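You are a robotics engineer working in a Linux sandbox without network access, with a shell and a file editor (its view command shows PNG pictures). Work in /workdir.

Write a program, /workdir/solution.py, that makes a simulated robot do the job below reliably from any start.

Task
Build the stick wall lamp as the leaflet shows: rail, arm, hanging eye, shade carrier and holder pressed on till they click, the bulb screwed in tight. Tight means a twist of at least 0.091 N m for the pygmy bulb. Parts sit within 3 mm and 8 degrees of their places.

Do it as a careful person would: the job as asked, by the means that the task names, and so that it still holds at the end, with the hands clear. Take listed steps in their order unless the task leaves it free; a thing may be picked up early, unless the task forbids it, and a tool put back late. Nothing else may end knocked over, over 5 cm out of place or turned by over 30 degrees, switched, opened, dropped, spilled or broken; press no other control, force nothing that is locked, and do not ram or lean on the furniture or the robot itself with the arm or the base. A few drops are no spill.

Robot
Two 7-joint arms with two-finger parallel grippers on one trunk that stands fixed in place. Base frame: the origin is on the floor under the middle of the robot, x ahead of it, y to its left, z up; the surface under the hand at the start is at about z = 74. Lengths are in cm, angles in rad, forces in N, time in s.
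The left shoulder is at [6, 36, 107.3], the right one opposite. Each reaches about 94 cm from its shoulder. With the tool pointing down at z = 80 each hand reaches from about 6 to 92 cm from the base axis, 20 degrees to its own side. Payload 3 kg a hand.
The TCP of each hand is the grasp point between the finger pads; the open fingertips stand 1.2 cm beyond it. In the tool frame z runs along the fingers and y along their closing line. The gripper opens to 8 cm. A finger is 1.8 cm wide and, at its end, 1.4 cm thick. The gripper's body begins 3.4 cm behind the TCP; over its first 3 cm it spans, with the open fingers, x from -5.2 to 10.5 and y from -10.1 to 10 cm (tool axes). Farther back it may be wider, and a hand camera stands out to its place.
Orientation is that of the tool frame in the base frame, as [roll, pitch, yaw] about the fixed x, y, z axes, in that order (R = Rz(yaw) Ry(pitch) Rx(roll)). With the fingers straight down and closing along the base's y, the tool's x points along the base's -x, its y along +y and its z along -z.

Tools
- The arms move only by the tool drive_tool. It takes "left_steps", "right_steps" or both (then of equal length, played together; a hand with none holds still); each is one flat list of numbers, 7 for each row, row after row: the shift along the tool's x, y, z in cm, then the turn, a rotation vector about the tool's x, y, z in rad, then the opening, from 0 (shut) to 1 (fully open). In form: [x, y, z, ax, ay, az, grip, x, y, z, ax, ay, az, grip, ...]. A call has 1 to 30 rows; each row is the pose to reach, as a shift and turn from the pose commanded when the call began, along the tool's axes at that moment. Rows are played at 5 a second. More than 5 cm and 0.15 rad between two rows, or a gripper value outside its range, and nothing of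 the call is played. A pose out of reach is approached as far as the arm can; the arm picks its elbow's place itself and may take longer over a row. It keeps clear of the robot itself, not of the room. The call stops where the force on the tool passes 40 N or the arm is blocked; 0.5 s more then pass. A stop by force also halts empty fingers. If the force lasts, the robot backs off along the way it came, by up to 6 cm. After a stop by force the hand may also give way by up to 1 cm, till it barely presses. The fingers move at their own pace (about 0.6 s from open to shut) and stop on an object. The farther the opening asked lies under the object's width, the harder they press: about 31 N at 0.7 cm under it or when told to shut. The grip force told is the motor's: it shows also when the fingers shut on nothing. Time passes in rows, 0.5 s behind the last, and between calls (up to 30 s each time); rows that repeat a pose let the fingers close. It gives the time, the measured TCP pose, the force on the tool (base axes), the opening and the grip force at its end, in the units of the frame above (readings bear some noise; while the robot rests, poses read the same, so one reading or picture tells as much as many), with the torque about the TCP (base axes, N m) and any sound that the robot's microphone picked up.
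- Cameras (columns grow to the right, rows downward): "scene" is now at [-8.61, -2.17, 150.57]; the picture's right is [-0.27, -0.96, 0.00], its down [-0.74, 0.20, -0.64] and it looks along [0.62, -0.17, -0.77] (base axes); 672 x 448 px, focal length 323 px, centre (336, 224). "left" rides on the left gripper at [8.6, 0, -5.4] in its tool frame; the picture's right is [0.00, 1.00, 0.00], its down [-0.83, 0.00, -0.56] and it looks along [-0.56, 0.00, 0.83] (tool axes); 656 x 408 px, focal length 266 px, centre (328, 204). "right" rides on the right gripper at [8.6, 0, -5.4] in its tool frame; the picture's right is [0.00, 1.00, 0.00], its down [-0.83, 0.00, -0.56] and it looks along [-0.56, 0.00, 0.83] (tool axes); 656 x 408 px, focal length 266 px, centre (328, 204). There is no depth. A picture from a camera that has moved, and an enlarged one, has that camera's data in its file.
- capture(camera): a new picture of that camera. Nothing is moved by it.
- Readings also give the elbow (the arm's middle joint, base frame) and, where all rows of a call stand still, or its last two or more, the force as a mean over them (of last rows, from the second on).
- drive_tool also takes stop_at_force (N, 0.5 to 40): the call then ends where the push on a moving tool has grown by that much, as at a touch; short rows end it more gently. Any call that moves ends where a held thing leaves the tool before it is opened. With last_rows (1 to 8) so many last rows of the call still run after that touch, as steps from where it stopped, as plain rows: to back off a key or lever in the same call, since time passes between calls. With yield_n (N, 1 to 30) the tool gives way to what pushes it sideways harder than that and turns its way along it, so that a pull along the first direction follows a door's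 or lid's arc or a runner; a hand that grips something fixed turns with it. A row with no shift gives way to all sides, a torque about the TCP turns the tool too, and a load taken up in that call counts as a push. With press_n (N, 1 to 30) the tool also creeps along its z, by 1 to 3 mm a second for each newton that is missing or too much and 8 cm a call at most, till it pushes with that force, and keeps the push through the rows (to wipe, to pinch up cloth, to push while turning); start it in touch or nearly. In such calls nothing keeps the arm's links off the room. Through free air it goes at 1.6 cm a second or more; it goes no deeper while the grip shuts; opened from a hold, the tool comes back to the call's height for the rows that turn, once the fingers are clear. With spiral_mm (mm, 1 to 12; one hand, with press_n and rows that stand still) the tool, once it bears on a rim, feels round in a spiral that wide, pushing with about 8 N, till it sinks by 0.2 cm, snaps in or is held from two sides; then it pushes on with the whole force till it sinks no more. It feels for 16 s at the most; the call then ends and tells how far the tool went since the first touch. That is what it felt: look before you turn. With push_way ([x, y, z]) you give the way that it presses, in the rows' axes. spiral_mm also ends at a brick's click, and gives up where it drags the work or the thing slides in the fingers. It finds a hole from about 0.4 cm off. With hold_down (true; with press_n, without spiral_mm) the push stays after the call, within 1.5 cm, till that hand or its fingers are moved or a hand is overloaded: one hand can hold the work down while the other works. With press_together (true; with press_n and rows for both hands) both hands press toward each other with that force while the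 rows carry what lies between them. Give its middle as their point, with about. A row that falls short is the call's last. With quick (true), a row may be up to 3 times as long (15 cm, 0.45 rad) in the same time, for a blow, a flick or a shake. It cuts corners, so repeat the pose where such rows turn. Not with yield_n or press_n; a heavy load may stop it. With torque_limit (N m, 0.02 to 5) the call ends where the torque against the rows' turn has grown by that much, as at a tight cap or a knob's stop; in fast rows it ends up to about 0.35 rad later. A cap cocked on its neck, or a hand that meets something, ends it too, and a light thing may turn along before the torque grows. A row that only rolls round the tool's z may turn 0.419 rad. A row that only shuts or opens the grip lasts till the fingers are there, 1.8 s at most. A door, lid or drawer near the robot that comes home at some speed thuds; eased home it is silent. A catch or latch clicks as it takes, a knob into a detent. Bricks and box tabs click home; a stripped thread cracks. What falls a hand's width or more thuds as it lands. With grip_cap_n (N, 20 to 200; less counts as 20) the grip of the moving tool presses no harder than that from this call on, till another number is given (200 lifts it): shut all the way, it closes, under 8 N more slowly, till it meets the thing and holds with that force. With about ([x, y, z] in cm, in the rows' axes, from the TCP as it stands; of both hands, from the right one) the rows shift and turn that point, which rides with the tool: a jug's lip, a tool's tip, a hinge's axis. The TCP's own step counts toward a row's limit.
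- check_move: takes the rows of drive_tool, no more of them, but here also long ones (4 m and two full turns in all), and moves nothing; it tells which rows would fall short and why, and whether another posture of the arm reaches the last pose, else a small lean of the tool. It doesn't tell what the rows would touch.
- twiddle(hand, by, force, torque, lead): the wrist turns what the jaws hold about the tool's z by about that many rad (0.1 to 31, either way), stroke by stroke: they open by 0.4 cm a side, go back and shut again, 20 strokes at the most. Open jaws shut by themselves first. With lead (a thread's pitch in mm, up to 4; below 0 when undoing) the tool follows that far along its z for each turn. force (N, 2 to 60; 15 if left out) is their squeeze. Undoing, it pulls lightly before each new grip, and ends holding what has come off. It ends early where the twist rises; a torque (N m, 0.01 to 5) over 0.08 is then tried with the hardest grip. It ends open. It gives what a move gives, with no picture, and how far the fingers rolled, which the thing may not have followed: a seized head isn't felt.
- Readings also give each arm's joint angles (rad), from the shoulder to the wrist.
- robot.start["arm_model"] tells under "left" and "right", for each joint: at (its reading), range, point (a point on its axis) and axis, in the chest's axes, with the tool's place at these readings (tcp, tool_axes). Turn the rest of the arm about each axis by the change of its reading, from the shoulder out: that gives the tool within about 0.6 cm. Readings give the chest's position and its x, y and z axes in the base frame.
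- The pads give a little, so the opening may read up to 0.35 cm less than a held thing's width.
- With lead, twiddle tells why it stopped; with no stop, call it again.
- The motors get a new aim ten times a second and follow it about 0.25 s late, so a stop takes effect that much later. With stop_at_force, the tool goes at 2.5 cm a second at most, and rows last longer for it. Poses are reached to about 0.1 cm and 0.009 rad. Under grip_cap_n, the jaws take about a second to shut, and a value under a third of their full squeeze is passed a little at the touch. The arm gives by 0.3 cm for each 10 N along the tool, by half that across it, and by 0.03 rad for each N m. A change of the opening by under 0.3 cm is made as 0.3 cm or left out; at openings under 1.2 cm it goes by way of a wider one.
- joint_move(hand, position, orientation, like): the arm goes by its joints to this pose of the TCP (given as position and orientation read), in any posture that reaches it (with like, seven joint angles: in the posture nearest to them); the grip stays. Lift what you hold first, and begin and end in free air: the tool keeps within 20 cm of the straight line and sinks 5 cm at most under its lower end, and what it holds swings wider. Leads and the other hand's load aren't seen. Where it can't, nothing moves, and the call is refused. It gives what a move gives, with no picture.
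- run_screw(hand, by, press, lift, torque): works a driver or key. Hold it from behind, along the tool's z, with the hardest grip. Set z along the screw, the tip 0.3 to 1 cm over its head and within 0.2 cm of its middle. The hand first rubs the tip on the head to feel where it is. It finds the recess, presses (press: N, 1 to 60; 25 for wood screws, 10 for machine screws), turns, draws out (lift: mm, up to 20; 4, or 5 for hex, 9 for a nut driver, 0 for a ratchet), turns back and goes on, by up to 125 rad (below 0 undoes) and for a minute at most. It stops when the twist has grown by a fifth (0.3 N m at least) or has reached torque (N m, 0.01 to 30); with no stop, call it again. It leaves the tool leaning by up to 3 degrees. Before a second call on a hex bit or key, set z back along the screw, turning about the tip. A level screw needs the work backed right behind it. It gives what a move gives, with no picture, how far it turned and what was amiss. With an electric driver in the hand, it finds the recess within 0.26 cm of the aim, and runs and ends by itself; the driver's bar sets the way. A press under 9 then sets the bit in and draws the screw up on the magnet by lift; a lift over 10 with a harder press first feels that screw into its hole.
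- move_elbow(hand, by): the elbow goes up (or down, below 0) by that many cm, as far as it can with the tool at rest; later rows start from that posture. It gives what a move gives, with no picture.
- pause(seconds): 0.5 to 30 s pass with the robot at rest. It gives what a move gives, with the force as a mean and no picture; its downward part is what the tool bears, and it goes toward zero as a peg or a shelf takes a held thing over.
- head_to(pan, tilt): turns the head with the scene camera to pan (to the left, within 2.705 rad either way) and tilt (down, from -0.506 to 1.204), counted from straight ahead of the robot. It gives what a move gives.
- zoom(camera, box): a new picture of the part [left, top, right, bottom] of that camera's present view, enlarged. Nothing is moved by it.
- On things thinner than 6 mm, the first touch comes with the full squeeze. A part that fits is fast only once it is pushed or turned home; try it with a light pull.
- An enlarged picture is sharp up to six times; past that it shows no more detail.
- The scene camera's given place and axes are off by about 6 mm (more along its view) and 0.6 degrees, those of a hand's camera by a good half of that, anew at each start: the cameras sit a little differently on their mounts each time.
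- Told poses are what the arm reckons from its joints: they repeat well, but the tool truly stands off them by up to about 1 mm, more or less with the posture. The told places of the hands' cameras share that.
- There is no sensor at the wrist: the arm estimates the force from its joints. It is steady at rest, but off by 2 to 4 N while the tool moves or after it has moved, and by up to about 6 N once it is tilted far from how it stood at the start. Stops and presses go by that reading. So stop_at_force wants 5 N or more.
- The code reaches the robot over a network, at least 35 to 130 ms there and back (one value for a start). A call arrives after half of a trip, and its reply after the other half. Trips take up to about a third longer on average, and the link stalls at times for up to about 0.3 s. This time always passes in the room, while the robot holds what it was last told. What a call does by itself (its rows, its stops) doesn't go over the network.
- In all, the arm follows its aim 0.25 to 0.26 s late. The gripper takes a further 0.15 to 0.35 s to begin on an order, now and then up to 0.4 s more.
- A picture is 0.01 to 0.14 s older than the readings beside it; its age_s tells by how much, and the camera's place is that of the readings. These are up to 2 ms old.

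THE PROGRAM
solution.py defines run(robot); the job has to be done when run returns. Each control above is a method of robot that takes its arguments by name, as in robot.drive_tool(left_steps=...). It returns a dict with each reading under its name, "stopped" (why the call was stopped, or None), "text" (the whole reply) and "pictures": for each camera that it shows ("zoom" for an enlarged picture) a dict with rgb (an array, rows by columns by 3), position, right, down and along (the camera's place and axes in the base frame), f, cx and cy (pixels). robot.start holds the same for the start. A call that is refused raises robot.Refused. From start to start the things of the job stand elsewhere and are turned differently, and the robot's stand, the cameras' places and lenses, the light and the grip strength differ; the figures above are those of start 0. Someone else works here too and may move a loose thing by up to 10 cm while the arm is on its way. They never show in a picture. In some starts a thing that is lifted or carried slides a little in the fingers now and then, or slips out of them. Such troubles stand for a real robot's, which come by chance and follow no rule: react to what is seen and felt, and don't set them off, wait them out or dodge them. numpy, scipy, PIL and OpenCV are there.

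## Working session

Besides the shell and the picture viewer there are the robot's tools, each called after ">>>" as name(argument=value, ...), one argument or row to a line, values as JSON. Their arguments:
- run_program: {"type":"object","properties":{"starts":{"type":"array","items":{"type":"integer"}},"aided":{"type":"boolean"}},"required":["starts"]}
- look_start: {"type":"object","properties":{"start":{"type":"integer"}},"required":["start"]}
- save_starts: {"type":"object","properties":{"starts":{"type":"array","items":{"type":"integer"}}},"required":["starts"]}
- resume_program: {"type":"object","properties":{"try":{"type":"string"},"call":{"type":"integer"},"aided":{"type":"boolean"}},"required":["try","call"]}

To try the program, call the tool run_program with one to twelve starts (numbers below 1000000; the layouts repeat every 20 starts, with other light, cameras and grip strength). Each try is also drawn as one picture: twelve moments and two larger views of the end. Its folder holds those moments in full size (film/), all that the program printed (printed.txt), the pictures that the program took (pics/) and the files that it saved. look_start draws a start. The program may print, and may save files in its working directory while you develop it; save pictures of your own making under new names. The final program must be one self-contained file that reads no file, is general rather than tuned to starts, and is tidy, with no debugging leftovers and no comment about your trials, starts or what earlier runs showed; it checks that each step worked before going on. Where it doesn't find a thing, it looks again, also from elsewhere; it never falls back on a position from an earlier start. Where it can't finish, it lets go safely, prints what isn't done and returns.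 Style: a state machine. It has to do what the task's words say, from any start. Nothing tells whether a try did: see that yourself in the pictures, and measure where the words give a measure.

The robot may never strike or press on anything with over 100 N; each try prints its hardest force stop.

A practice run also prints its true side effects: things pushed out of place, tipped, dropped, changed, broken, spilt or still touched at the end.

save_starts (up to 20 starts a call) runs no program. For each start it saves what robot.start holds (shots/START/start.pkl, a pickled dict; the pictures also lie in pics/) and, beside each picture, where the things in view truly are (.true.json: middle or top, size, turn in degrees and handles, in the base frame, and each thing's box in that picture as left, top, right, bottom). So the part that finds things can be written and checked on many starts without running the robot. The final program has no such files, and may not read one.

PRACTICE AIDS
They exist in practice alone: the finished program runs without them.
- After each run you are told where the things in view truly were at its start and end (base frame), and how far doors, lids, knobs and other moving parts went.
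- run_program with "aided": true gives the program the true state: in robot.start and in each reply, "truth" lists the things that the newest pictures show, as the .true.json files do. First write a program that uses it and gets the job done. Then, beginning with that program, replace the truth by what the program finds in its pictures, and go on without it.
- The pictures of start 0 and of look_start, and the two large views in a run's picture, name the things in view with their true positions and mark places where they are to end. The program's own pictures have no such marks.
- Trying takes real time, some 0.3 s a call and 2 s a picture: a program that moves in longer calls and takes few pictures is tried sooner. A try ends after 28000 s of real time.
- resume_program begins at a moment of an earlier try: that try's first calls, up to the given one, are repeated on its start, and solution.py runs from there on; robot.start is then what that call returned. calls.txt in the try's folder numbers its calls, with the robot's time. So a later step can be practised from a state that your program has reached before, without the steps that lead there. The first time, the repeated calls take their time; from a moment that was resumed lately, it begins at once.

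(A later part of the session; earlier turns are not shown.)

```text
----------------------------------------------------------------------------------------------------------------------------------------------------------------------------------------------------------------------------------------------------------------------------------------------------------------------------------------------------------------------------------------------------------------------------------------------------------------------------------------------------------------------------------------------------------------------------------------------------------------------------------------------------------------------------------------------------------------------------------------------------------------------------------------------------------------------------------------------------------------------------------------------------------------------------------------------------------------------------------------------------------------------------------------------------------------------------------------------------------------------------------------------------------------------------------------------------------------------------------------------------------------------------------------------------------------------------------------------------------------------------------------------------------------------------------------------------------------------------------------------------------------------------------------------------------------------------------------------------------------------------------------------------------------
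real time 345 cpu 29

start 4: the program ran to its end; ended at 512 s after 323 calls; force stops 0; side effects: none; picture: runs/027_start4/film.png
truly, at the start (base frame, cm): slatted back plate middle [56.2, -0.6, 76.6], turned -92.0 degrees; triangle brace middle [55.3, 18.0, 79.1], turned -92.0 degrees; triangle brace middle [62.3, 17.7, 79.1], turned -92.0 degrees; drum shade middle [58.7, -30.2, 81.6], turned -92.0 degrees; notched rail middle [46.4, 20.3, 77.2], turned -92.0 degrees; forked arm middle [61.2, 28.3, 81.8], turned -92.0 degrees; hanging eye middle [50.7, 30.9, 76.5], turned -92.0 degrees; shade carrier middle [46.0, -19.2, 77.2], turned -92.0 degrees; ribbed bulb holder middle [58.0, -19.7, 78.1], turned -92.0 degrees; pygmy bulb middle [45.7, -29.7, 79.1], turned -92.0 degrees; green craft board middle [54.2, -0.5, 76.1], turned -92.0 degrees; stick wall lamp leaflet middle [85.5, 3.2, 87.3], turned -84.0 degrees
truly, at the end (base frame, cm): slatted back plate middle [56.1, -0.6, 76.6], turned -101.0 degrees; triangle brace middle [56.0, 5.4, 79.7], turned -101.0 degrees; triangle brace middle [58.8, 4.9, 79.7], turned -101.0 degrees; drum shade middle [56.8, 3.2, 94.5], turned -83.0 degrees; notched rail middle [56.3, 0.7, 77.0], turned -101.0 degrees; forked arm middle [56.8, 3.3, 82.5], turned -101.0 degrees; hanging eye middle [58.2, 10.2, 77.1], turned -101.0 degrees; shade carrier middle [56.8, 3.3, 88.5], turned -105.0 degrees; ribbed bulb holder middle [56.8, 3.3, 91.1], turned -104.0 degrees; green craft board middle [54.2, -0.5, 76.1], turned -92.0 degrees
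all 287 hanging eye [58.2, 10.2, 77.1] -101.0 0 was [57.7, 10.2, 77.1] -100.0 0
===== shade 456.8
grasp right room 1.6 swing 0.9347279956198005 tilt 0.0
sight [29.506  5.503 -0.005  0.     0.    -0.787] 0.6145069579518105
gap 5.61 at [-0.015 -0.02  -0.036  0.001  0.001  0.   ]
measure: slid [-0.017 -0.001 -0.119 -0.001  0.008  0.004] sup 0.64/229 lamp [ 0.083  1.669  0.089  0.006 -0.005 -0.233] sup 0.54/160
off [ 0.215 -0.319 10.348 -0.002 -0.006 -0.159]
measure: slid [ 0.01   0.029  0.086 -0.001 -0.006 -0.007] sup 0.80/174 lamp [ 0.1    1.652  0.099  0.005 -0.006 -0.232] sup 0.61/126
off [-0.111  0.043  1.913  0.002  0.005  0.004]
before [-0.109  0.016  1.323  0.002  0.005  0.004]
in False [-0.004  0.016  0.012  0.     0.003  0.004] [-1.8, -0.7, 4.4] 5
placed [ 0.01   0.032 -0.011 -0.005  0.011 -0.002] sup 0.76 lamp [ 0.094  1.679  0.118  0.005 -0.006 -0.231] 0.58
----------------------------------------------------------------------------------------------------------------------------------------------------------------------------------------------------------------------------------------------------------------------------------------------------------------------------------------------------------------------------------------------------------------------------------------------------------------------------------------------------------------------------------------------------------------------------------------------------------------------------------------------------------------------------------------------------------------------------------------------------------------------------------------------------------------------------------------------------------------------------------------------------------------------------------------------------------------------------------------------------------------------------------------------------------------------------------------------------------------------------------------------------------------------------------------------------------------------------------------------------------------------------------------------------------------------------------------------------------------------------------------------------------------------------------------------------------------------------------------------------------------------------------------------------------------------------------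------------------------------------------------------------------------------
real time 607 cpu 40

start 6: the program ran to its end; ended at 471 s after 304 calls; force stops 0; side effects: none; picture: runs/027_start6/film.png
truly, at the start (base frame, cm): slatted back plate middle [46.4, -12.6, 76.6], turned -91.0 degrees; triangle brace middle [45.1, 5.9, 79.1], turned -91.0 degrees; triangle brace middle [52.1, 5.8, 79.1], turned -91.0 degrees; drum shade middle [49.6, -42.1, 81.6], turned -91.0 degrees; notched rail middle [36.1, 8.0, 77.2], turned -91.0 degrees; forked arm middle [50.7, 16.4, 81.8], turned -91.0 degrees; shade carrier middle [36.7, -31.5, 77.2], turned -91.0 degrees; ribbed bulb holder middle [48.7, -31.6, 78.1], turned -91.0 degrees; pygmy bulb middle [36.6, -42.0, 79.1], turned -91.0 degrees; green craft board middle [44.4, -12.6, 76.1], turned -91.0 degrees; stick wall lamp leaflet middle [73.3, -22.5, 87.3], turned -86.0 degrees
truly, at the end (base frame, cm): slatted back plate middle [46.4, -12.6, 76.6], turned -94.0 degrees; triangle brace middle [45.5, -6.5, 79.7], turned -94.0 degrees; triangle brace middle [48.0, -6.7, 79.7], turned -94.0 degrees; drum shade middle [49.6, -42.1, 81.6], turned -91.0 degrees; notched rail middle [46.4, -11.3, 77.0], turned -94.0 degrees; forked arm middle [46.6, -8.6, 82.5], turned -93.0 degrees; hanging eye middle [47.1, -1.6, 77.1], turned -94.0 degrees; shade carrier middle [46.6, -8.6, 88.5], turned -92.0 degrees; ribbed bulb holder middle [46.6, -8.6, 91.1], turned -92.0 degrees; pygmy bulb middle [46.6, -8.6, 94.3], turned 114.0 degrees; green craft board middle [44.4, -12.6, 76.1], turned -91.0 degrees; stick wall lamp leaflet middle [73.3, -22.5, 87.3], turned -86.0 degrees
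hold True [-2.9, -1.9, 1.4] [-4.022  0.103 15.599 -0.226  1.559  0.221]
===== shade 449.9
grasp right room 1.6 swing 0.9487810450044485 tilt 0.0
sight [29.478  5.496 -0.017  0.     0.    -0.787] 0.6586048675527806
gap 5.62 at [ 0.005 -0.009  0.013  0.002 -0.002 -0.   ]
   stopped stopped in row 5 (right hand): the held thing left the tool; the commanded pose is now the measured one
Traceback (most recent call last):
  File "solution.py", line 937, in follow
    hand.go(stop)
    ~~~~~~~^^^^^^
  File "solution.py", line 1357, in _go
    try: return _go0(self, goal, *a, **k)
                ~~~~^^^^^^^^^^^^^^^^^^^^^
  File "solution.py", line 782, in go
    raise Trouble(f"the {self.side} hand was stopped: {stopped}")
<run_path>.Trouble: the right hand was stopped: stopped in row 5 (right hand): the held thing left the tool; the commanded pose is now the measured one
----------------------------------------------------------------------------------------------------------------------------------------------------------------------------------------------------------------------------------------------------------------------------------------------------------------------------------------------------------------------------------------------------------------------------------------------------------------------------------------------------------------------------------------------------------------------------------------------------------------------------------------------------------------------------------------------------------------------------------------------------------------------------------------------------------------------------------------------------------------------------------------------------------------------------------------------------------------------------------------------------------------------------------------------------------------------------------------------------------------------------------------------------------------------------------------------------------------------------------------------------------------------------------------------------------------------------------------------------------------------------------------------------------------------------------------------------------------------------------------------------------------------------------------------------------------------------------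------------------------------------------------------------------------------
real time 563 cpu 35

start 7: the program ran to its end; ended at 498 s after 328 calls; force stops 0; side effects: none; picture: runs/027_start7/film.png
truly, at the start (base frame, cm): slatted back plate middle [46.6, -2.1, 76.6], turned -90.0 degrees; triangle brace middle [45.1, 16.4, 79.1], turned -90.0 degrees; triangle brace middle [52.1, 16.4, 79.1], turned -90.0 degrees; drum shade middle [50.0, -31.6, 81.6], turned -90.0 degrees; notched rail middle [36.1, 18.5, 77.2], turned -90.0 degrees; forked arm middle [50.6, 26.9, 81.8], turned -90.0 degrees; hanging eye middle [40.1, 29.2, 76.5], turned -90.0 degrees; shade carrier middle [37.0, -21.0, 77.2], turned -90.0 degrees; ribbed bulb holder middle [49.0, -21.1, 78.1], turned -90.0 degrees; pygmy bulb middle [37.0, -31.5, 79.1], turned -90.0 degrees; green craft board middle [44.6, -2.1, 76.1], turned -90.0 degrees; stick wall lamp leaflet middle [78.0, 7.4, 87.3], turned -89.0 degrees
truly, at the end (base frame, cm): slatted back plate middle [46.7, -1.9, 76.6], turned -91.0 degrees; triangle brace middle [45.7, 4.1, 79.7], turned -92.0 degrees; triangle brace middle [48.4, 4.1, 79.7], turned -91.0 degrees; drum shade middle [46.7, 2.2, 94.5], turned -95.0 degrees; notched rail middle [46.7, -0.6, 77.0], turned -91.0 degrees; forked arm middle [46.8, 2.1, 82.5], turned -92.0 degrees; hanging eye middle [47.0, 9.1, 77.1], turned -92.0 degrees; shade carrier middle [46.8, 2.1, 88.5], turned -94.0 degrees; ribbed bulb holder middle [46.8, 2.1, 91.1], turned -94.0 degrees; pygmy bulb middle [46.8, 2.1, 94.3], turned 95.0 degrees; green craft board middle [44.6, -2.1, 76.1], turned -90.0 degrees; stick wall lamp leaflet middle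 [78.0, 7.4, 87.3], turned -89.0 degrees
lse [ 0.097 -0.02   0.069  0.001  0.002 -0.009] [1.0, 2.1, 3.4] 5
placed [-0.017 -0.071 -0.005 -0.004  0.006 -0.011] sup 0.82 lamp [-0.085  1.931  0.069  0.002 -0.007 -0.079] 0.67
   short [-26.     -4.     30.     -1.466   2.779   0.   ] [-1.663, 0.49, 2.244, 2.379, 2.85, -0.572, -3.297]
   check row 1 (row 1: joint 5, 6 at its end (1 is at the shoulder); short by 6.9 cm and 0.628 rad; another posture of the arm reaches the last pose)
Traceback (most recent call last):
  File "solution.py", line 937, in follow
    hand.go(stop)
    ~~~~~~~^^^^^^
  File "solution.py", line 1357, in _go
    try: return _go0(self, goal, *a, **k)
                ~~~~^^^^^^^^^^^^^^^^^^^^^
  File "solution.py", line 785, in go
    raise Trouble(f"the {self.side} hand fell short by {distance:.1f} cm and {angle:.2f} rad")
<run_path>.Trouble: the left hand fell short by 7.0 cm and 0.63 rad
-----------------------------------------------------------------------------------------------------------------------------------------------------------------------------------------------------------------------------------------------------------------------------------------------------------------------------------------------------------------------------------------------------------------------------------------------------------------------------------------------------------------------------------------------------------------------------------------------------------------------------------------------------------------------------------------------------------------------------------------------------------------------------------------------------------------------------------------------------------------------------------------------------------------------------------------------------------------------------------------------------------------------------------------------------------------------------------------------------------------------------------------------------------------------------------------------------------------------------------------------------------------------------------------------------------------------------------------------------------------------------------------------------------------------------------------------------------------------------------------------------------------------------------------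-----------------------------------------------------------------------------------------------------------------------
real time 627 cpu 42

start 8: the program ran to its end; ended at 478 s after 314 calls; force stops 0; side effects: none; picture: runs/027_start8/film.png
truly, at the start (base frame, cm): slatted back plate middle [47.9, -2.5, 76.6], turned -93.0 degrees; triangle brace middle [47.3, 16.0, 79.1], turned -93.0 degrees; triangle brace middle [54.3, 15.7, 79.1], turned -93.0 degrees; drum shade middle [50.0, -32.2, 81.6], turned -93.0 degrees; notched rail middle [38.4, 18.4, 77.2], turned -93.0 degrees; forked arm middle [53.3, 26.2, 81.8], turned -93.0 degrees; hanging eye middle [42.9, 29.0, 76.5], turned -93.0 degrees; shade carrier middle [37.5, -21.1, 77.2], turned -93.0 degrees; ribbed bulb holder middle [49.5, -21.6, 78.1], turned -93.0 degrees; pygmy bulb middle [37.0, -31.6, 79.1], turned -93.0 degrees; stick wall lamp leaflet middle [77.7, -9.8, 87.3], turned -89.0 degrees; green craft board middle [45.9, -2.5, 76.1], turned -93.0 degrees
truly, at the end (base frame, cm): slatted back plate middle [47.6, -2.5, 76.6], turned -94.0 degrees; triangle brace middle [46.8, 3.5, 79.7], turned -94.0 degrees; triangle brace middle [49.2, 3.4, 79.7], turned -94.0 degrees; drum shade middle [47.9, 1.5, 94.5], turned -95.0 degrees; notched rail middle [47.7, -1.2, 77.0], turned -94.0 degrees; forked arm middle [47.9, 1.5, 82.5], turned -95.0 degrees; hanging eye middle [48.4, 8.5, 77.1], turned -94.0 degrees; shade carrier middle [47.9, 1.5, 88.5], turned -95.0 degrees; ribbed bulb holder middle [47.9, 1.6, 91.1], turned -93.0 degrees; pygmy bulb middle [47.9, 1.6, 94.3], turned 77.0 degrees; green craft board middle [45.9, -2.5, 76.1], turned -93.0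 degrees; stick wall lamp leaflet middle [77.7, -9.8, 87.3], turned -89.0 degrees
 [ 0.009  0.004 -0.002 -0.002 -0.     0.003] [-1.8, -2.7, 4.8] 5
placed [ 0.048  0.04   0.006 -0.001  0.001 -0.001] sup 0.78 lamp [-0.04   1.638  0.039  0.001 -0.004 -0.035] 0.69
   short [-26.     -4.     30.     -1.466   2.779   0.   ] [-1.555, 0.492, 2.126, 2.328, 2.847, -0.571, -3.37]
   check row 1 (row 1: joint 5, 6 at its end (1 is at the shoulder); short by 7.3 cm and 0.646 rad; another posture of the arm reaches the last pose)
Traceback (most recent call last):
  File "solution.py", line 937, in follow
    hand.go(stop)
    ~~~~~~~^^^^^^
  File "solution.py", line 1357, in _go
    try: return _go0(self, goal, *a, **k)
                ~~~~^^^^^^^^^^^^^^^^^^^^^
  File "solution.py", line 785, in go
    raise Trouble(f"the {self.side} hand fell short by {distance:.1f} cm and {angle:.2f} rad")
<run_path>.Trouble: the left hand fell short by 7.4 cm and 0.65 rad
------------------------------------------------------------------------------------------------------------------------------------------------------------------------------------------------------------------------------------------------------------------------------------------------------------------------------------------------------------------------------------------------------------------------------------------------------------------------------------------------------------------------------------------------------------------------------------------------------------------------------------------------------------------------------------------------------------------------------------------------------------------------------------------------------------------------------------------------------------------------------------------------------------------------------------------------------------------------------------------------------------------------------------------------------------------------------------------------------------------------------------------------------------------------------------------------------------------------------------------------------------------------------------------------------------------------------------------------------------------------------------------------------------------------------------------------------------------------------------------------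----------------------------------------------------------------------------------------------------------------------------------------------------------------
real time 587 cpu 39

start 9: the program ran to its end; ended at 505 s after 317 calls; force stops 0; side effects: none; picture: runs/027_start9/film.png
truly, at the start (base frame, cm): slatted back plate middle [56.5, -2.8, 76.6], turned -92.0 degrees; triangle brace middle [55.5, 15.7, 79.1], turned -92.0 degrees; triangle brace middle [62.5, 15.6, 79.1], turned -92.0 degrees; drum shade middle [59.2, -32.4, 81.6], turned -92.0 degrees; notched rail middle [46.5, 18.0, 77.2], turned -92.0 degrees; forked arm middle [61.2, 26.1, 81.8], turned -92.0 degrees; hanging eye middle [50.8, 28.6, 76.5], turned -92.0 degrees; shade carrier middle [46.4, -21.5, 77.2], turned -92.0 degrees; ribbed bulb holder middle [58.4, -21.9, 78.1], turned -92.0 degrees; pygmy bulb middle [46.2, -32.0, 79.1], turned -92.0 degrees; stick wall lamp leaflet middle [88.9, -8.0, 87.3], turned -71.0 degrees; green craft board middle [54.5, -2.7, 76.1], turned -92.0 degrees
truly, at the end (base frame, cm): slatted back plate middle [56.2, -2.3, 76.6], turned -103.0 degrees; triangle brace middle [55.9, 3.9, 79.7], turned -103.0 degrees; triangle brace middle [59.1, 3.2, 79.7], turned -103.0 degrees; drum shade middle [57.1, 1.7, 94.5], turned -108.0 degrees; notched rail middle [56.5, -1.0, 77.0], turned -103.0 degrees; forked arm middle [57.1, 1.7, 82.5], turned -102.0 degrees; hanging eye middle [58.6, 8.5, 77.1], turned -103.0 degrees; shade carrier middle [57.1, 1.7, 88.5], turned -107.0 degrees; ribbed bulb holder middle [57.1, 1.7, 91.1], turned -107.0 degrees; green craft board middle [54.5, -2.7, 76.1], turned -92.0 degrees
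  0.     0.    -0.   ] 0.7088870326015267
gap 5.6 at [ 0.009  0.041  0.033  0.001 -0.002  0.002]
measure: slid [-0.055 -0.04  -0.033  0.004  0.005  0.001] sup 0.73/215 lamp [-0.528  1.663  0.062  0.001 -0.001 -0.199] sup 0.51/157
off [ 0.346  0.137 10.209  0.004 -0.01   0.181]
measure: slid [ 0.04   0.02   0.051  0.001 -0.004  0.   ] sup 0.83/171 lamp [-0.527  1.379  0.047  0.002 -0.006 -0.277] sup 0.64/118
off [-0.003  0.063  1.919  0.     0.005  0.081]
measure: slid [-0.016 -0.012 -0.035 -0.001  0.001 -0.001] sup 0.84/175 lamp [-0.518  1.38   0.086  0.003 -0.007 -0.277] sup 0.66/108
off [-0.063  0.067  1.299 -0.002  0.004  0.003]
before [ 0.038 -0.014  1.309  0.001 -0.005 -0.006]
in False [-0.01   0.028 -0.011 -0.001 -0.003 -0.006] [-3.3, -1.9, 5.8] 5
placed [ 0.013  0.028 -0.002 -0.001  0.003 -0.011] sup 0.82 lamp [-0.528  1.381  0.05   0.003 -0.008 -0.276] 0.65
----------------------------------------------------------------------------------------------------------------------------------------------------------------------------------------------------------------------------------------------------------------------------------------------------------------------------------------------------------------------------------------------------------------------------------------------------------------------------------------------------------------------------------------------------------------------------------------------------------------------------------------------------------------------------------------------------------------------------------------------------------------------------------------------------------------------------------------------------------------------------------------------------------------------------------------------------------------------------------------------------------------------------------------------------------------------------------------------------------------------------------------------------------------------------------------------------------------------------------------------------------------------------------------------------------------------------------------------------------------------------------------------------------------------------------------------------------------------------------------------------------------------------------------------------------------------------------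------------------------------------------------------------------------------
real time 656 cpu 40

start 10: the program ran to its end; ended at 499 s after 317 calls; force stops 0; side effects: none; picture: runs/027_start10/film.png
truly, at the start (base frame, cm): slatted back plate middle [51.4, 3.0, 76.6], turned -90.0 degrees; triangle brace middle [49.9, 21.5, 79.1], turned -90.0 degrees; triangle brace middle [56.9, 21.5, 79.1], turned -90.0 degrees; drum shade middle [54.9, -26.5, 81.6], turned -90.0 degrees; notched rail middle [40.9, 23.5, 77.2], turned -90.0 degrees; forked arm middle [55.4, 32.0, 81.8], turned -90.0 degrees; hanging eye middle [44.9, 34.2, 76.5], turned -90.0 degrees; shade carrier middle [41.9, -16.0, 77.2], turned -90.0 degrees; ribbed bulb holder middle [53.9, -16.0, 78.1], turned -90.0 degrees; pygmy bulb middle [41.9, -26.5, 79.1], turned -90.0 degrees; green craft board middle [49.4, 3.0, 76.1], turned -90.0 degrees; stick wall lamp leaflet middle [80.7, 10.0, 87.3], turned -101.0 degrees
truly, at the end (base frame, cm): slatted back plate middle [51.2, 3.1, 76.6], turned -95.0 degrees; triangle brace middle [50.5, 9.2, 79.7], turned -95.0 degrees; triangle brace middle [52.9, 8.9, 79.7], turned -94.0 degrees; drum shade middle [51.5, 7.1, 94.5], turned -101.0 degrees; notched rail middle [51.3, 4.4, 77.0], turned -95.0 degrees; forked arm middle [51.5, 7.1, 82.5], turned -94.0 degrees; hanging eye middle [52.1, 14.1, 77.1], turned -94.0 degrees; shade carrier middle [51.5, 7.1, 88.5], turned -101.0 degrees; ribbed bulb holder middle [51.5, 7.1, 91.1], turned -103.0 degrees; green craft board middle [49.4, 3.0, 76.1], turned -90.0 degrees
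  0.     0.    -0.787] 0.6731337684592053
gap 5.61 at [ 0.012 -0.034  0.065  0.     0.001 -0.002]
measure: slid [-0.072 -0.025  0.004  0.001  0.003  0.007] sup 0.69/218 lamp [-0.068  1.784  0.017  0.001 -0.002 -0.081] sup 0.47/156
off [-0.024  0.046 10.331  0.002 -0.002  0.064]
measure: slid [ 0.025 -0.008  0.056 -0.002 -0.003 -0.003] sup 0.81/182 lamp [-0.136  1.398 -0.01   0.004 -0.002 -0.195] sup 0.63/117
off [ 0.04   0.038  1.952 -0.004 -0.002  0.118]
measure: slid [ 0.008 -0.019  0.009  0.001 -0.002 -0.002] sup 0.79/180 lamp [-0.137  1.398 -0.028  0.003 -0.002 -0.195] sup 0.64/104
off [-0.007 -0.061  1.3   -0.004 -0.     0.007]
before [ 0.016 -0.067  1.29  -0.004 -0.002 -0.002]
in False [-0.01  -0.006  0.009 -0.004 -0.002 -0.002] [1.5, -0.8, 1.8] 5
placed [ 0.016  0.004  0.009 -0.004 -0.002 -0.008] sup 0.80 lamp [-0.131  1.414 -0.06   0.005 -0.002 -0.192] 0.60
----------------------------------------------------------------------------------------------------------------------------------------------------------------------------------------------------------------------------------------------------------------------------------------------------------------------------------------------------------------------------------------------------------------------------------------------------------------------------------------------------------------------------------------------------------------------------------------------------------------------------------------------------------------------------------------------------------------------------------------------------------------------------------------------------------------------------------------------------------------------------------------------------------------------------------------------------------------------------------------------------------------------------------------------------------------------------------------------------------------------------------------------------------------------------------------------------------------------------------------------------------------------------------------------------------------------------------------------------------------------------------------------------------------------------------------------------------------------------------------------------------------------------------------------------------------------------------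------------------------------------------------------------------------------
real time 616 cpu 41

start 11: the program ran to its end; ended at 499 s after 312 calls; force stops 0; side effects: none; picture: runs/027_start11/film.png
truly, at the start (base frame, cm): slatted back plate middle [47.1, 0.2, 76.6], turned -93.0 degrees; triangle brace middle [46.4, 18.7, 79.1], turned -93.0 degrees; triangle brace middle [53.4, 18.4, 79.1], turned -93.0 degrees; drum shade middle [49.3, -29.5, 81.6], turned -93.0 degrees; notched rail middle [37.5, 21.1, 77.2], turned -93.0 degrees; forked arm middle [52.4, 29.0, 81.8], turned -93.0 degrees; hanging eye middle [42.0, 31.7, 76.5], turned -93.0 degrees; shade carrier middle [36.8, -18.4, 77.2], turned -93.0 degrees; ribbed bulb holder middle [48.8, -18.9, 78.1], turned -93.0 degrees; pygmy bulb middle [36.3, -28.9, 79.1], turned -93.0 degrees; green craft board middle [45.1, 0.3, 76.1], turned -93.0 degrees; stick wall lamp leaflet middle [79.2, 6.8, 87.3], turned -97.0 degrees
truly, at the end (base frame, cm): slatted back plate middle [47.4, 0.3, 76.6], turned -93.0 degrees; triangle brace middle [46.5, 6.4, 79.7], turned -92.0 degrees; triangle brace middle [48.9, 6.2, 79.7], turned -93.0 degrees; drum shade middle [47.6, 4.3, 94.5], turned -94.0 degrees; notched rail middle [47.4, 1.6, 77.0], turned -93.0 degrees; forked arm middle [47.6, 4.3, 82.5], turned -92.0 degrees; hanging eye middle [47.9, 11.3, 77.1], turned -93.0 degrees; shade carrier middle [47.6, 4.3, 88.5], turned -94.0 degrees; ribbed bulb holder middle [47.5, 4.3, 91.1], turned -93.0 degrees; pygmy bulb middle [47.5, 4.3, 94.3], turned 94.0 degrees; green craft board middle [45.1, 0.3, 76.1], turned -93.0 degrees; stick wall lamp leaflet middle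 [79.2, 6.8, 87.3], turned -97.0 degrees
 [-0.087  0.077  0.008  0.003  0.007 -0.003] [0.1, -1.4, 3.3] 5
placed [-0.075  0.042 -0.001  0.001  0.007 -0.005] sup 0.81 lamp [-0.146  2.217  0.053  0.002 -0.001 -0.02 ] 0.68
   short [-26.     -4.     30.     -1.466   2.779   0.   ] [-1.665, 0.541, 2.171, 2.379, 2.859, -0.572, -3.437]
   check row 1 (row 1: joint 5, 6 at its end (1 is at the shoulder); short by 7.6 cm and 0.646 rad; another posture of the arm reaches the last pose)
Traceback (most recent call last):
  File "solution.py", line 937, in follow
    hand.go(stop)
    ~~~~~~~^^^^^^
  File "solution.py", line 1357, in _go
    try: return _go0(self, goal, *a, **k)
                ~~~~^^^^^^^^^^^^^^^^^^^^^
  File "solution.py", line 785, in go
    raise Trouble(f"the {self.side} hand fell short by {distance:.1f} cm and {angle:.2f} rad")
<run_path>.Trouble: the left hand fell short by 7.6 cm and 0.66 rad
-----------------------------------------------------------------------------------------------------------------------------------------------------------------------------------------------------------------------------------------------------------------------------------------------------------------------------------------------------------------------------------------------------------------------------------------------------------------------------------------------------------------------------------------------------------------------------------------------------------------------------------------------------------------------------------------------------------------------------------------------------------------------------------------------------------------------------------------------------------------------------------------------------------------------------------------------------------------------------------------------------------------------------------------------------------------------------------------------------------------------------------------------------------------------------------------------------------------------------------------------------------------------------------------------------------------------------------------------------------------------------------------------------------------------------------------------------------------------------------------------------------------------------------------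-----------------------------------------------------------------------------------------------------------------------
real time 618 cpu 39

start 12: the program ran to its end; ended at 498 s after 321 calls; force stops 0; side effects: none; picture: runs/027_start12/film.png
truly, at the start (base frame, cm): slatted back plate middle [53.1, -11.3, 76.6], turned -93.0 degrees; triangle brace middle [52.6, 7.2, 79.1], turned -93.0 degrees; triangle brace middle [59.5, 6.8, 79.1], turned -93.0 degrees; drum shade middle [55.0, -41.0, 81.6], turned -93.0 degrees; notched rail middle [43.7, 9.7, 77.2], turned -93.0 degrees; forked arm middle [58.6, 17.4, 81.8], turned -93.0 degrees; hanging eye middle [48.2, 20.2, 76.5], turned -93.0 degrees; shade carrier middle [42.6, -29.8, 77.2], turned -93.0 degrees; ribbed bulb holder middle [54.5, -30.4, 78.1], turned -93.0 degrees; pygmy bulb middle [42.0, -40.3, 79.1], turned -93.0 degrees; green craft board middle [51.1, -11.2, 76.1], turned -93.0 degrees; stick wall lamp leaflet middle [82.1, -12.6, 87.3], turned -98.0 degrees
truly, at the end (base frame, cm): slatted back plate middle [52.7, -11.5, 76.6], turned -95.0 degrees; triangle brace middle [52.1, -5.4, 79.7], turned -95.0 degrees; triangle brace middle [54.5, -5.6, 79.7], turned -95.0 degrees; drum shade middle [53.0, -7.5, 94.5], turned -94.0 degrees; notched rail middle [52.8, -10.2, 77.0], turned -95.0 degrees; forked arm middle [53.1, -7.5, 82.5], turned -95.0 degrees; hanging eye middle [53.7, -0.5, 77.1], turned -96.0 degrees; shade carrier middle [53.1, -7.5, 88.5], turned -95.0 degrees; ribbed bulb holder middle [53.1, -7.5, 91.1], turned -93.0 degrees; green craft board middle [51.1, -11.2, 76.1], turned -93.0 degrees
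8  0.233]
hold True [1.1, 1.2, 0.5] [-3.986  0.012 15.557 -0.234  1.558  0.234]
===== shade 444.8
grasp right room 1.6 swing 0.9797479868797438 tilt 0.0
sight [29.468  5.506  0.017  0.     0.    -0.785] 0.6979412884716404
gap 5.61 at [ 0.061  0.061  0.004 -0.001 -0.002  0.003]
measure: slid [-0.004 -0.025 -0.034  0.     0.002  0.01 ] sup 0.72/216 lamp [ 0.226  1.694  0.083 -0.    -0.004 -0.03 ] sup 0.62/151
off [-0.165  0.087 10.445 -0.009  0.     0.025]
measure: slid [ 0.014  0.009  0.036 -0.001 -0.001 -0.002] sup 0.82/176 lamp [ 0.216  1.646  0.044 -0.002 -0.002 -0.029] sup 0.72/111
off [ 0.015  0.034  2.043 -0.002  0.     0.003]
before [-0.024  0.038  1.373 -0.002  0.     0.003]
in False [-0.024 -0.004 -0.007 -0.001  0.002  0.003] [-0.8, -1.7, 4.6] 5
placed [ 0.029 -0.037  0.003 -0.001  0.004  0.002] sup 0.81 lamp [ 0.183  1.673  0.016 -0.002 -0.001 -0.03 ] 0.71
----------------------------------------------------------------------------------------------------------------------------------------------------------------------------------------------------------------------------------------------------------------------------------------------------------------------------------------------------------------------------------------------------------------------------------------------------------------------------------------------------------------------------------------------------------------------------------------------------------------------------------------------------------------------------------------------------------------------------------------------------------------------------------------------------------------------------------------------------------------------------------------------------------------------------------------------------------------------------------------------------------------------------------------------------------------------------------------------------------------------------------------------------------------------------------------------------------------------------------------------------------------------------------------------------------------------------------------------------------------------------------------------------------------------------------------------------------------------------------------------------------------------------------------------------------------------------------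------------------------------------------------------------------------------
real time 608 cpu 41

start 13: the program ran to its end; ended at 508 s after 316 calls; force stops 0; side effects: none; picture: runs/027_start13/film.png
truly, at the start (base frame, cm): slatted back plate middle [47.1, -7.3, 76.6], turned -92.0 degrees; triangle brace middle [46.2, 11.3, 79.1], turned -92.0 degrees; triangle brace middle [53.2, 11.0, 79.1], turned -92.0 degrees; drum shade middle [49.6, -36.9, 81.6], turned -92.0 degrees; notched rail middle [37.3, 13.6, 77.2], turned -92.0 degrees; forked arm middle [52.0, 21.6, 81.8], turned -92.0 degrees; hanging eye middle [41.6, 24.1, 76.5], turned -92.0 degrees; shade carrier middle [37.0, -26.0, 77.2], turned -92.0 degrees; ribbed bulb holder middle [48.9, -26.4, 78.1], turned -92.0 degrees; pygmy bulb middle [36.6, -36.4, 79.1], turned -92.0 degrees; green craft board middle [45.1, -7.2, 76.1], turned -92.0 degrees; stick wall lamp leaflet middle [75.1, -0.5, 87.3], turned -92.0 degrees
truly, at the end (base frame, cm): slatted back plate middle [46.1, -6.8, 76.6], turned -105.0 degrees; triangle brace middle [46.5, -0.7, 79.7], turned -105.0 degrees; triangle brace middle [48.8, -1.3, 79.7], turned -105.0 degrees; drum shade middle [47.1, -2.9, 94.5], turned -82.0 degrees; notched rail middle [46.5, -5.5, 77.0], turned -105.0 degrees; forked arm middle [47.2, -2.9, 82.5], turned -105.0 degrees; hanging eye middle [48.9, 3.9, 77.2], turned -103.0 degrees; shade carrier middle [47.2, -2.9, 88.5], turned -105.0 degrees; ribbed bulb holder middle [47.2, -2.9, 91.1], turned -104.0 degrees; green craft board middle [45.1, -7.2, 76.1], turned -92.0 degrees; stick wall lamp leaflet middle [75.1, -0.5, 87.3], turned -92.0 degrees
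7  0.236]
hold True [-0.3, 1.0, 2.1] [-4.053  0.037 15.554 -0.231  1.557  0.236]
===== shade 451.6
grasp right room 1.6 swing 0.9743298742393742 tilt 0.0
sight [29.467  5.539  0.011  0.     0.    -0.394] 0.7100646553580289
gap 5.61 at [-0.059 -0.009 -0.053  0.001  0.002 -0.001]
measure: slid [-0.011 -0.056 -0.083  0.004  0.004  0.002] sup 0.65/232 lamp [-0.441  1.03   0.072 -0.003 -0.003 -0.211] sup 0.56/153
off [ 0.336  0.133 10.45   0.008  0.005 -0.179]
measure: slid [ 0.043  0.006  0.001 -0.    -0.005 -0.004] sup 0.83/176 lamp [-0.477  1.041  0.064 -0.001 -0.001 -0.227] sup 0.71/124
off [ 0.062 -0.018  2.02  -0.005  0.004  0.018]
before [ 0.037 -0.033  1.36  -0.007  0.003  0.002]
in False [-0.052 -0.065  0.03  -0.005  0.004  0.002] [0.4, -0.4, 3.4] 5
placed [-0.062 -0.085 -0.008 -0.005  0.009  0.   ] sup 0.79 lamp [-0.453  1.047  0.056 -0.001 -0.001 -0.226] 0.72
----------------------------------------------------------------------------------------------------------------------------------------------------------------------------------------------------------------------------------------------------------------------------------------------------------------------------------------------------------------------------------------------------------------------------------------------------------------------------------------------------------------------------------------------------------------------------------------------------------------------------------------------------------------------------------------------------------------------------------------------------------------------------------------------------------------------------------------------------------------------------------------------------------------------------------------------------------------------------------------------------------------------------------------------------------------------------------------------------------------------------------------------------------------------------------------------------------------------------------------------------------------------------------------------------------------------------------------------------------------------------------------------------------------------------------------------------------------------------------------------------------------------------------------------------------------------------------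------------------------------------------------------------------------------
real time 642 cpu 40
```

```bash
cd /workdir && python3 - <<'E'
import cv2,numpy as np
ims=[cv2.imread(f'runs/{r}/film.png')[600:] for r in ('027_start1','027_start3','026_start5')]
cv2.imwrite('v/a.png',np.vstack(ims))
E
for r in 027_start1 027_start3 026_start5 027_start6; do tail -6 runs/$r/calls.txt | tr '\n' ';'; ls runs/$r/st_* | tail -1; done
```

```text
82 114.8 s zoom;83 116.0 s drive_tool;84 118.0 s drive_tool;85 119.4 s drive_tool;86 121.0 s drive_tool;87 122.6 s drive_tool;runs/027_start1/st_086_1_carry.pkl
220 284.2 s drive_tool;221 286.2 s drive_tool;222 288.1 s drive_tool;223 289.6 s drive_tool;224 291.4 s drive_tool;225 293.1 s drive_tool;runs/027_start3/st_223_6_carry.pkl
212 289.1 s zoom;213 290.2 s drive_tool;214 292.2 s drive_tool;215 293.5 s drive_tool;216 295.1 s drive_tool;217 296.7 s drive_tool;runs/026_start5/st_216_6_carry.pkl
299 462.4 s zoom;300 463.7 s drive_tool;301 465.7 s drive_tool;302 467.5 s drive_tool;303 469.0 s drive_tool;304 470.8 s drive_tool;runs/027_start6/st_303_8_carry.pkl
```

View /workdir/v/a.png

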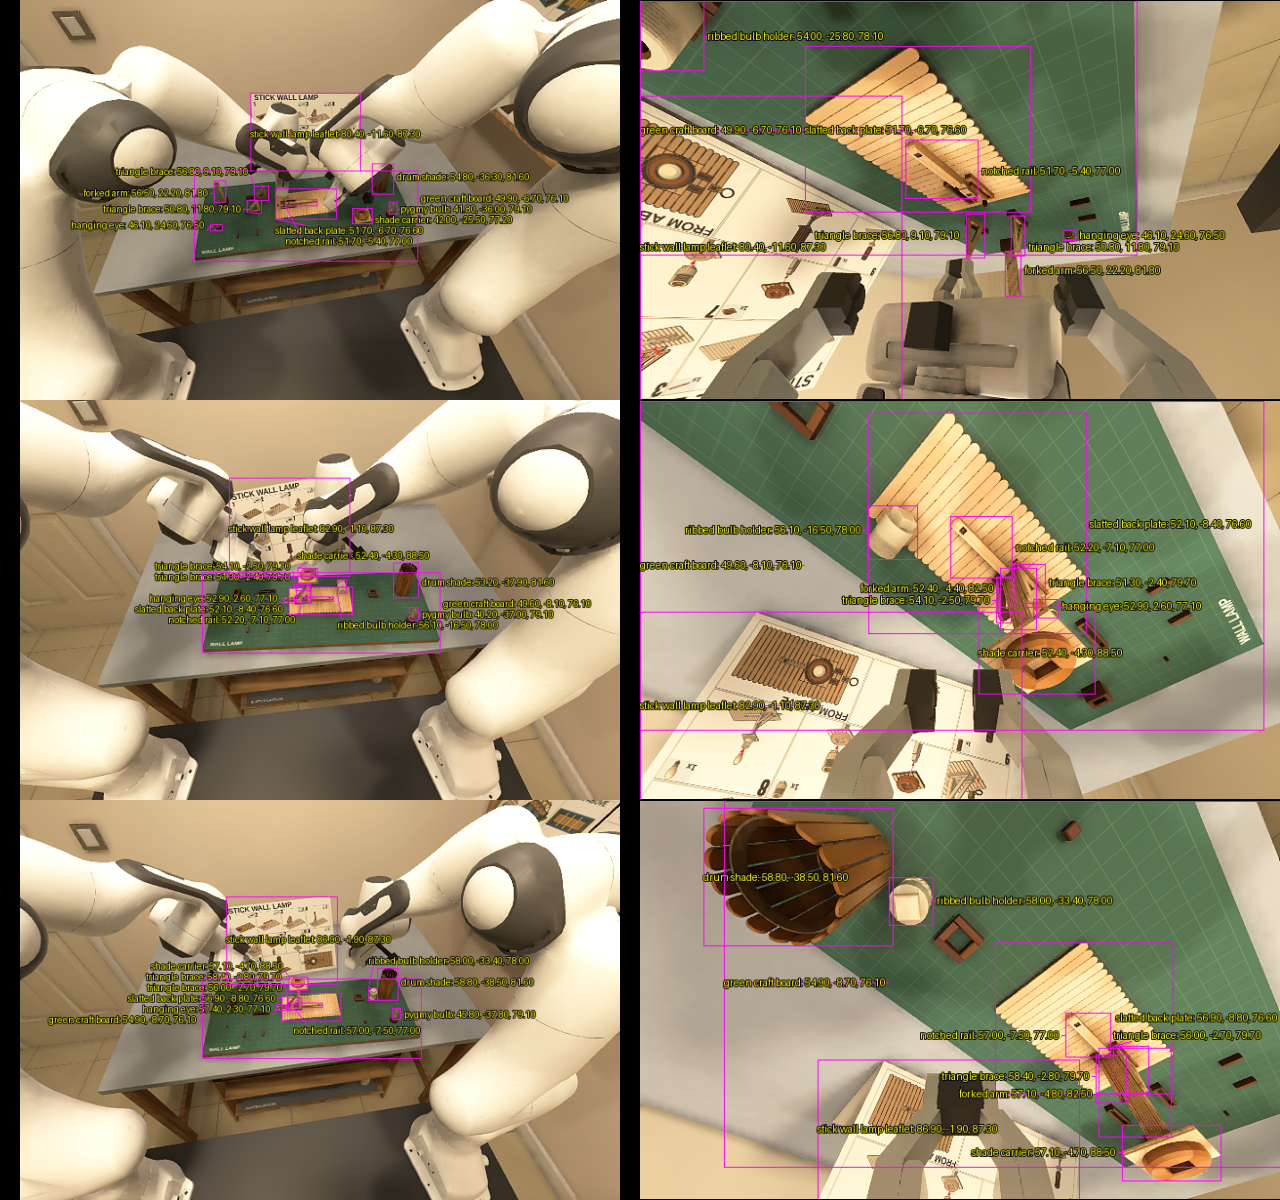

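```bash
cd /workdir && for s in 2 3 4 7 8 9 10 11 12 13; do d=runs/027_start$s; echo "S$s $(grep -h '^shift' $d/printed.txt | cut -c1-40) $(grep -h '^twiddle' $d/printed.txt | awk '{print $(NF-1)}' | tr '\n' ' ')"; grep -h 'CHANGE.*brace.* 8 was' $d/printed.txt | while read l; do c=$(echo $l | awk '{print $3}'); echo "   $c $(ls $d/st_* | sed 's/.*st_//' | awk -F_ -v c=$c '$1+0<c' | tail -1)"; done; done; grep -h '^press\|^in \|=====' runs/027_start13/printed.txt | cut -c1-110; sed -n '/===== bulb/,/===== shade/p' runs/027_start9/printed.txt | cut -c1-130
```

```text
S2 shift [-0.143 -0.097 -0.063] 0.690052064 9.338 0.035 
S3  
   205 204_5_release.pkl
S4 shift [0.132 0.008 0.02 ] 0.639947529840 9.163 0.035 
S7 shift [0.002 0.025 0.03 ] 0.717641584076 9.547 0.035 
   177 176_4_release.pkl
S8 shift [-0.024 -0.003 -0.044] 0.703424283 9.442 0.035 
S9 shift [-0.107 -0.037 -0.071] 0.723120481 9.163 0.035 
   207 206_5_release.pkl
   261 260_7_insert.pkl
   272 271_7_tighten.pkl
   272 271_7_tighten.pkl
   273 271_7_tighten.pkl
   273 271_7_tighten.pkl
S10 shift [-0.157  0.098 -0.188] 0.676095541 9.163 0.035 
S11 shift [ 0.132 -0.008  0.05 ] 0.696233795 9.425 0.035 
S12 shift [ 0.074  0.026 -0.072] 0.719152969 9.146 0.035 
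S13 shift [-0.077  0.021  0.004] 0.655406121 9.268 0.035 
===== rail 52.9
in True [-0.01   0.021  0.134 -0.     0.     0.004] [0.1, 0.2, -0.5] 0
press False [0.019 0.027 0.105 0.003 0.    0.004] [-1.3, 1.7, 10.9] 0
press False [0.039 0.038 0.105 0.003 0.    0.004] [-2.6, 2.7, 15.8] 0
press False [ 0.055  0.051  0.095  0.005 -0.004  0.005] [-3.8, 1.3, 19.6] 0
press False [ 0.017  0.033 -0.015  0.007 -0.005  0.003] [-5.3, 2.2, 25.1] 1
===== brace 109.0
in False [-0.053  0.015 -0.047 -0.001  0.005 -0.003] [-0.9, 0.6, 5.3] 1
===== brace 137.7
in True [ 0.039 -0.045 -0.009 -0.002  0.003 -0.002] [0.4, -1.3, 1.1] 1
===== arm 163.0
in True [ 0.039 -0.003  0.144  0.001 -0.002  0.002] [-0.3, -1.5, 0.5] 1
press False [ 0.017  0.039  0.093 -0.005  0.     0.001] [-2.5, -0.1, 12.6] 1
press False [ 0.019  0.007 -0.006  0.001 -0.002  0.002] [-0.9, -0.5, 15.0] 2
===== hanging eye 203.3
in True [ 0.026  0.043  0.177  0.003 -0.005 -0.002] [-0.1, 0.3, 0.0] 2
press False [ 0.023  0.001  0.148  0.009 -0.009 -0.003] [-0.5, -0.6, 13.1] 2
press False [ 0.016  0.008  0.078  0.007 -0.011 -0.003] [-3.1, 3.1, 17.6] 3
===== shade carrier 239.7
in True [0.013 0.046 0.793 0.001 0.002 0.005] [0.2, 1.4, -1.8] 3
in True [0.006 0.026 0.613 0.001 0.001 0.005] [0.0, 0.6, 0.0] 3
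in True [-0.046  0.025  0.602  0.001  0.002  0.005] [-0.1, 0.8, 0.1] 3
press False [ 0.051  0.134  0.393  0.005 -0.003  0.003] [-0.1, -1.3, 17.6] 3
press False [ 0.035  0.055  0.013  0.005 -0.003  0.003] [0.1, 1.0, 13.9] 4
===== holder 289.3
in True [ 0.018  0.02   0.666 -0.001  0.006 -0.002] [-0.5, -0.3, 0.0] 4
in True [ 0.036  0.06   0.706 -0.001  0.006 -0.002] [-0.8, 0.0, -0.2] 4
press False [ 0.062  0.061  0.036  0.002  0.002 -0.002] [-0.1, 0.1, 9.9] 5
===== bulb 328.8
in False [ 0.046  0.012 -0.067  0.001 -0.005 -0.003] [0.3, -0.4, 1.5] 5
===== shade 451.6
in False [-0.052 -0.065  0.03  -0.005  0.004  0.002] [0.4, -0.4, 3.4] 5
===== bulb 329.3
grasp right room 1.6 swing 0.27841560992068404 tilt 0.0
sight [29.53  -7.467  0.018  0.     0.    -0.037] 0.7438805840765043
gap 2.44 at [-0.059 -0.006 -0.055 -0.001  0.002  0.002]
measure: slid [ 0.028 -0.024 -0.002 -0.004 -0.001  0.013] sup 0.66/18 lamp [-0.079  2.282  0.04  -0.    -0.002 -0.015] sup 0.71/10
off [ 0.013  0.017  2.645 -0.001  0.004 -0.014]
before [ 0.026  0.011  2.055 -0.     0.004 -0.006]
   CHANGE call 261 triangle brace [55.3, 3.4, 79.7] -92.0 8 was [58.6, 3.2, 79.7] -92.0 8
in False [-0.089 -0.057 -0.065 -0.001  0.004  0.003] [0.2, 0.6, 3.6] 5
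steady 0.3 -1.5707963267948966
shift [-0.107 -0.037 -0.071] 0.7231204810472734
gap 2.92
   CHANGE call 272 slatted back plate [56.4, -2.5, 76.6] -98.0 0 was [56.5, -2.8, 76.6] -92.0 0
   CHANGE call 272 triangle brace [55.6, 3.6, 79.7] -98.0 8 was [55.3, 3.4, 79.7] -92.0 8
   CHANGE call 272 triangle brace [58.8, 3.1, 79.7] -98.0 8 was [55.6, 3.6, 79.7] -98.0 8
   CHANGE call 272 notched rail [56.6, -1.2, 77.0] -98.0 0 was [56.5, -1.4, 77.1] -92.0 0
   CHANGE call 272 forked arm [56.9, 1.4, 82.5] -97.0 0 was [56.7, 1.2, 82.6] -92.0 0
   CHANGE call 272 hanging eye [57.9, 8.4, 77.1] -98.0 0 was [56.9, 8.3, 77.2] -92.0 0
   CHANGE call 272 shade carrier [56.9, 1.4, 88.5] -102.0 0 was [56.7, 1.3, 88.5] -92.0 1
   CHANGE call 272 ribbed bulb holder [56.9, 1.4, 91.1] -102.0 0 was [56.9, 1.3, 91.0] -92.0 0
   stopped the twist at the wrist rose to the torque asked for
twiddle the twist at the wrist rose to the torque asked for 9.163 6
   CHANGE call 273 slatted back plate [56.0, -2.3, 76.6] -103.0 0 was [56.4, -2.5, 76.6] -98.0 0
   CHANGE call 273 triangle brace [55.8, 3.8, 79.7] -103.0 8 was [58.8, 3.1, 79.7] -98.0 8
   CHANGE call 273 triangle brace [58.9, 3.1, 79.7] -103.0 8 was [55.8, 3.8, 79.7] -103.0 8
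   CHANGE call 273 notched rail [56.3, -1.1, 77.0] -103.0 0 was [56.6, -1.2, 77.0] -98.0 0
   CHANGE call 273 forked arm [56.9, 1.6, 82.5] -103.0 0 was [56.9, 1.4, 82.5] -97.0 0
   CHANGE call 273 hanging eye [58.5, 8.4, 77.1] -103.0 0 was [57.9, 8.4, 77.1] -98.0 0
   CHANGE call 273 shade carrier [56.9, 1.6, 88.5] -108.0 0 was [56.9, 1.4, 88.5] -102.0 0
   CHANGE call 273 ribbed bulb holder [56.9, 1.6, 91.1] -108.0 0 was [56.9, 1.4, 91.1] -102.0 0
   stopped the twist at the wrist rose to the torque asked for
twiddle the twist at the wrist rose to the torque asked for 0.035 2
hold [1.8, -1.6, 0.4] [-3.964 -0.023 15.617 -0.244  1.559  0.244]
hold True [1.6, -1.6, 0.9] [-3.956  0.008 15.617 -0.245  1.559  0.245]
===== shade 445.8
```

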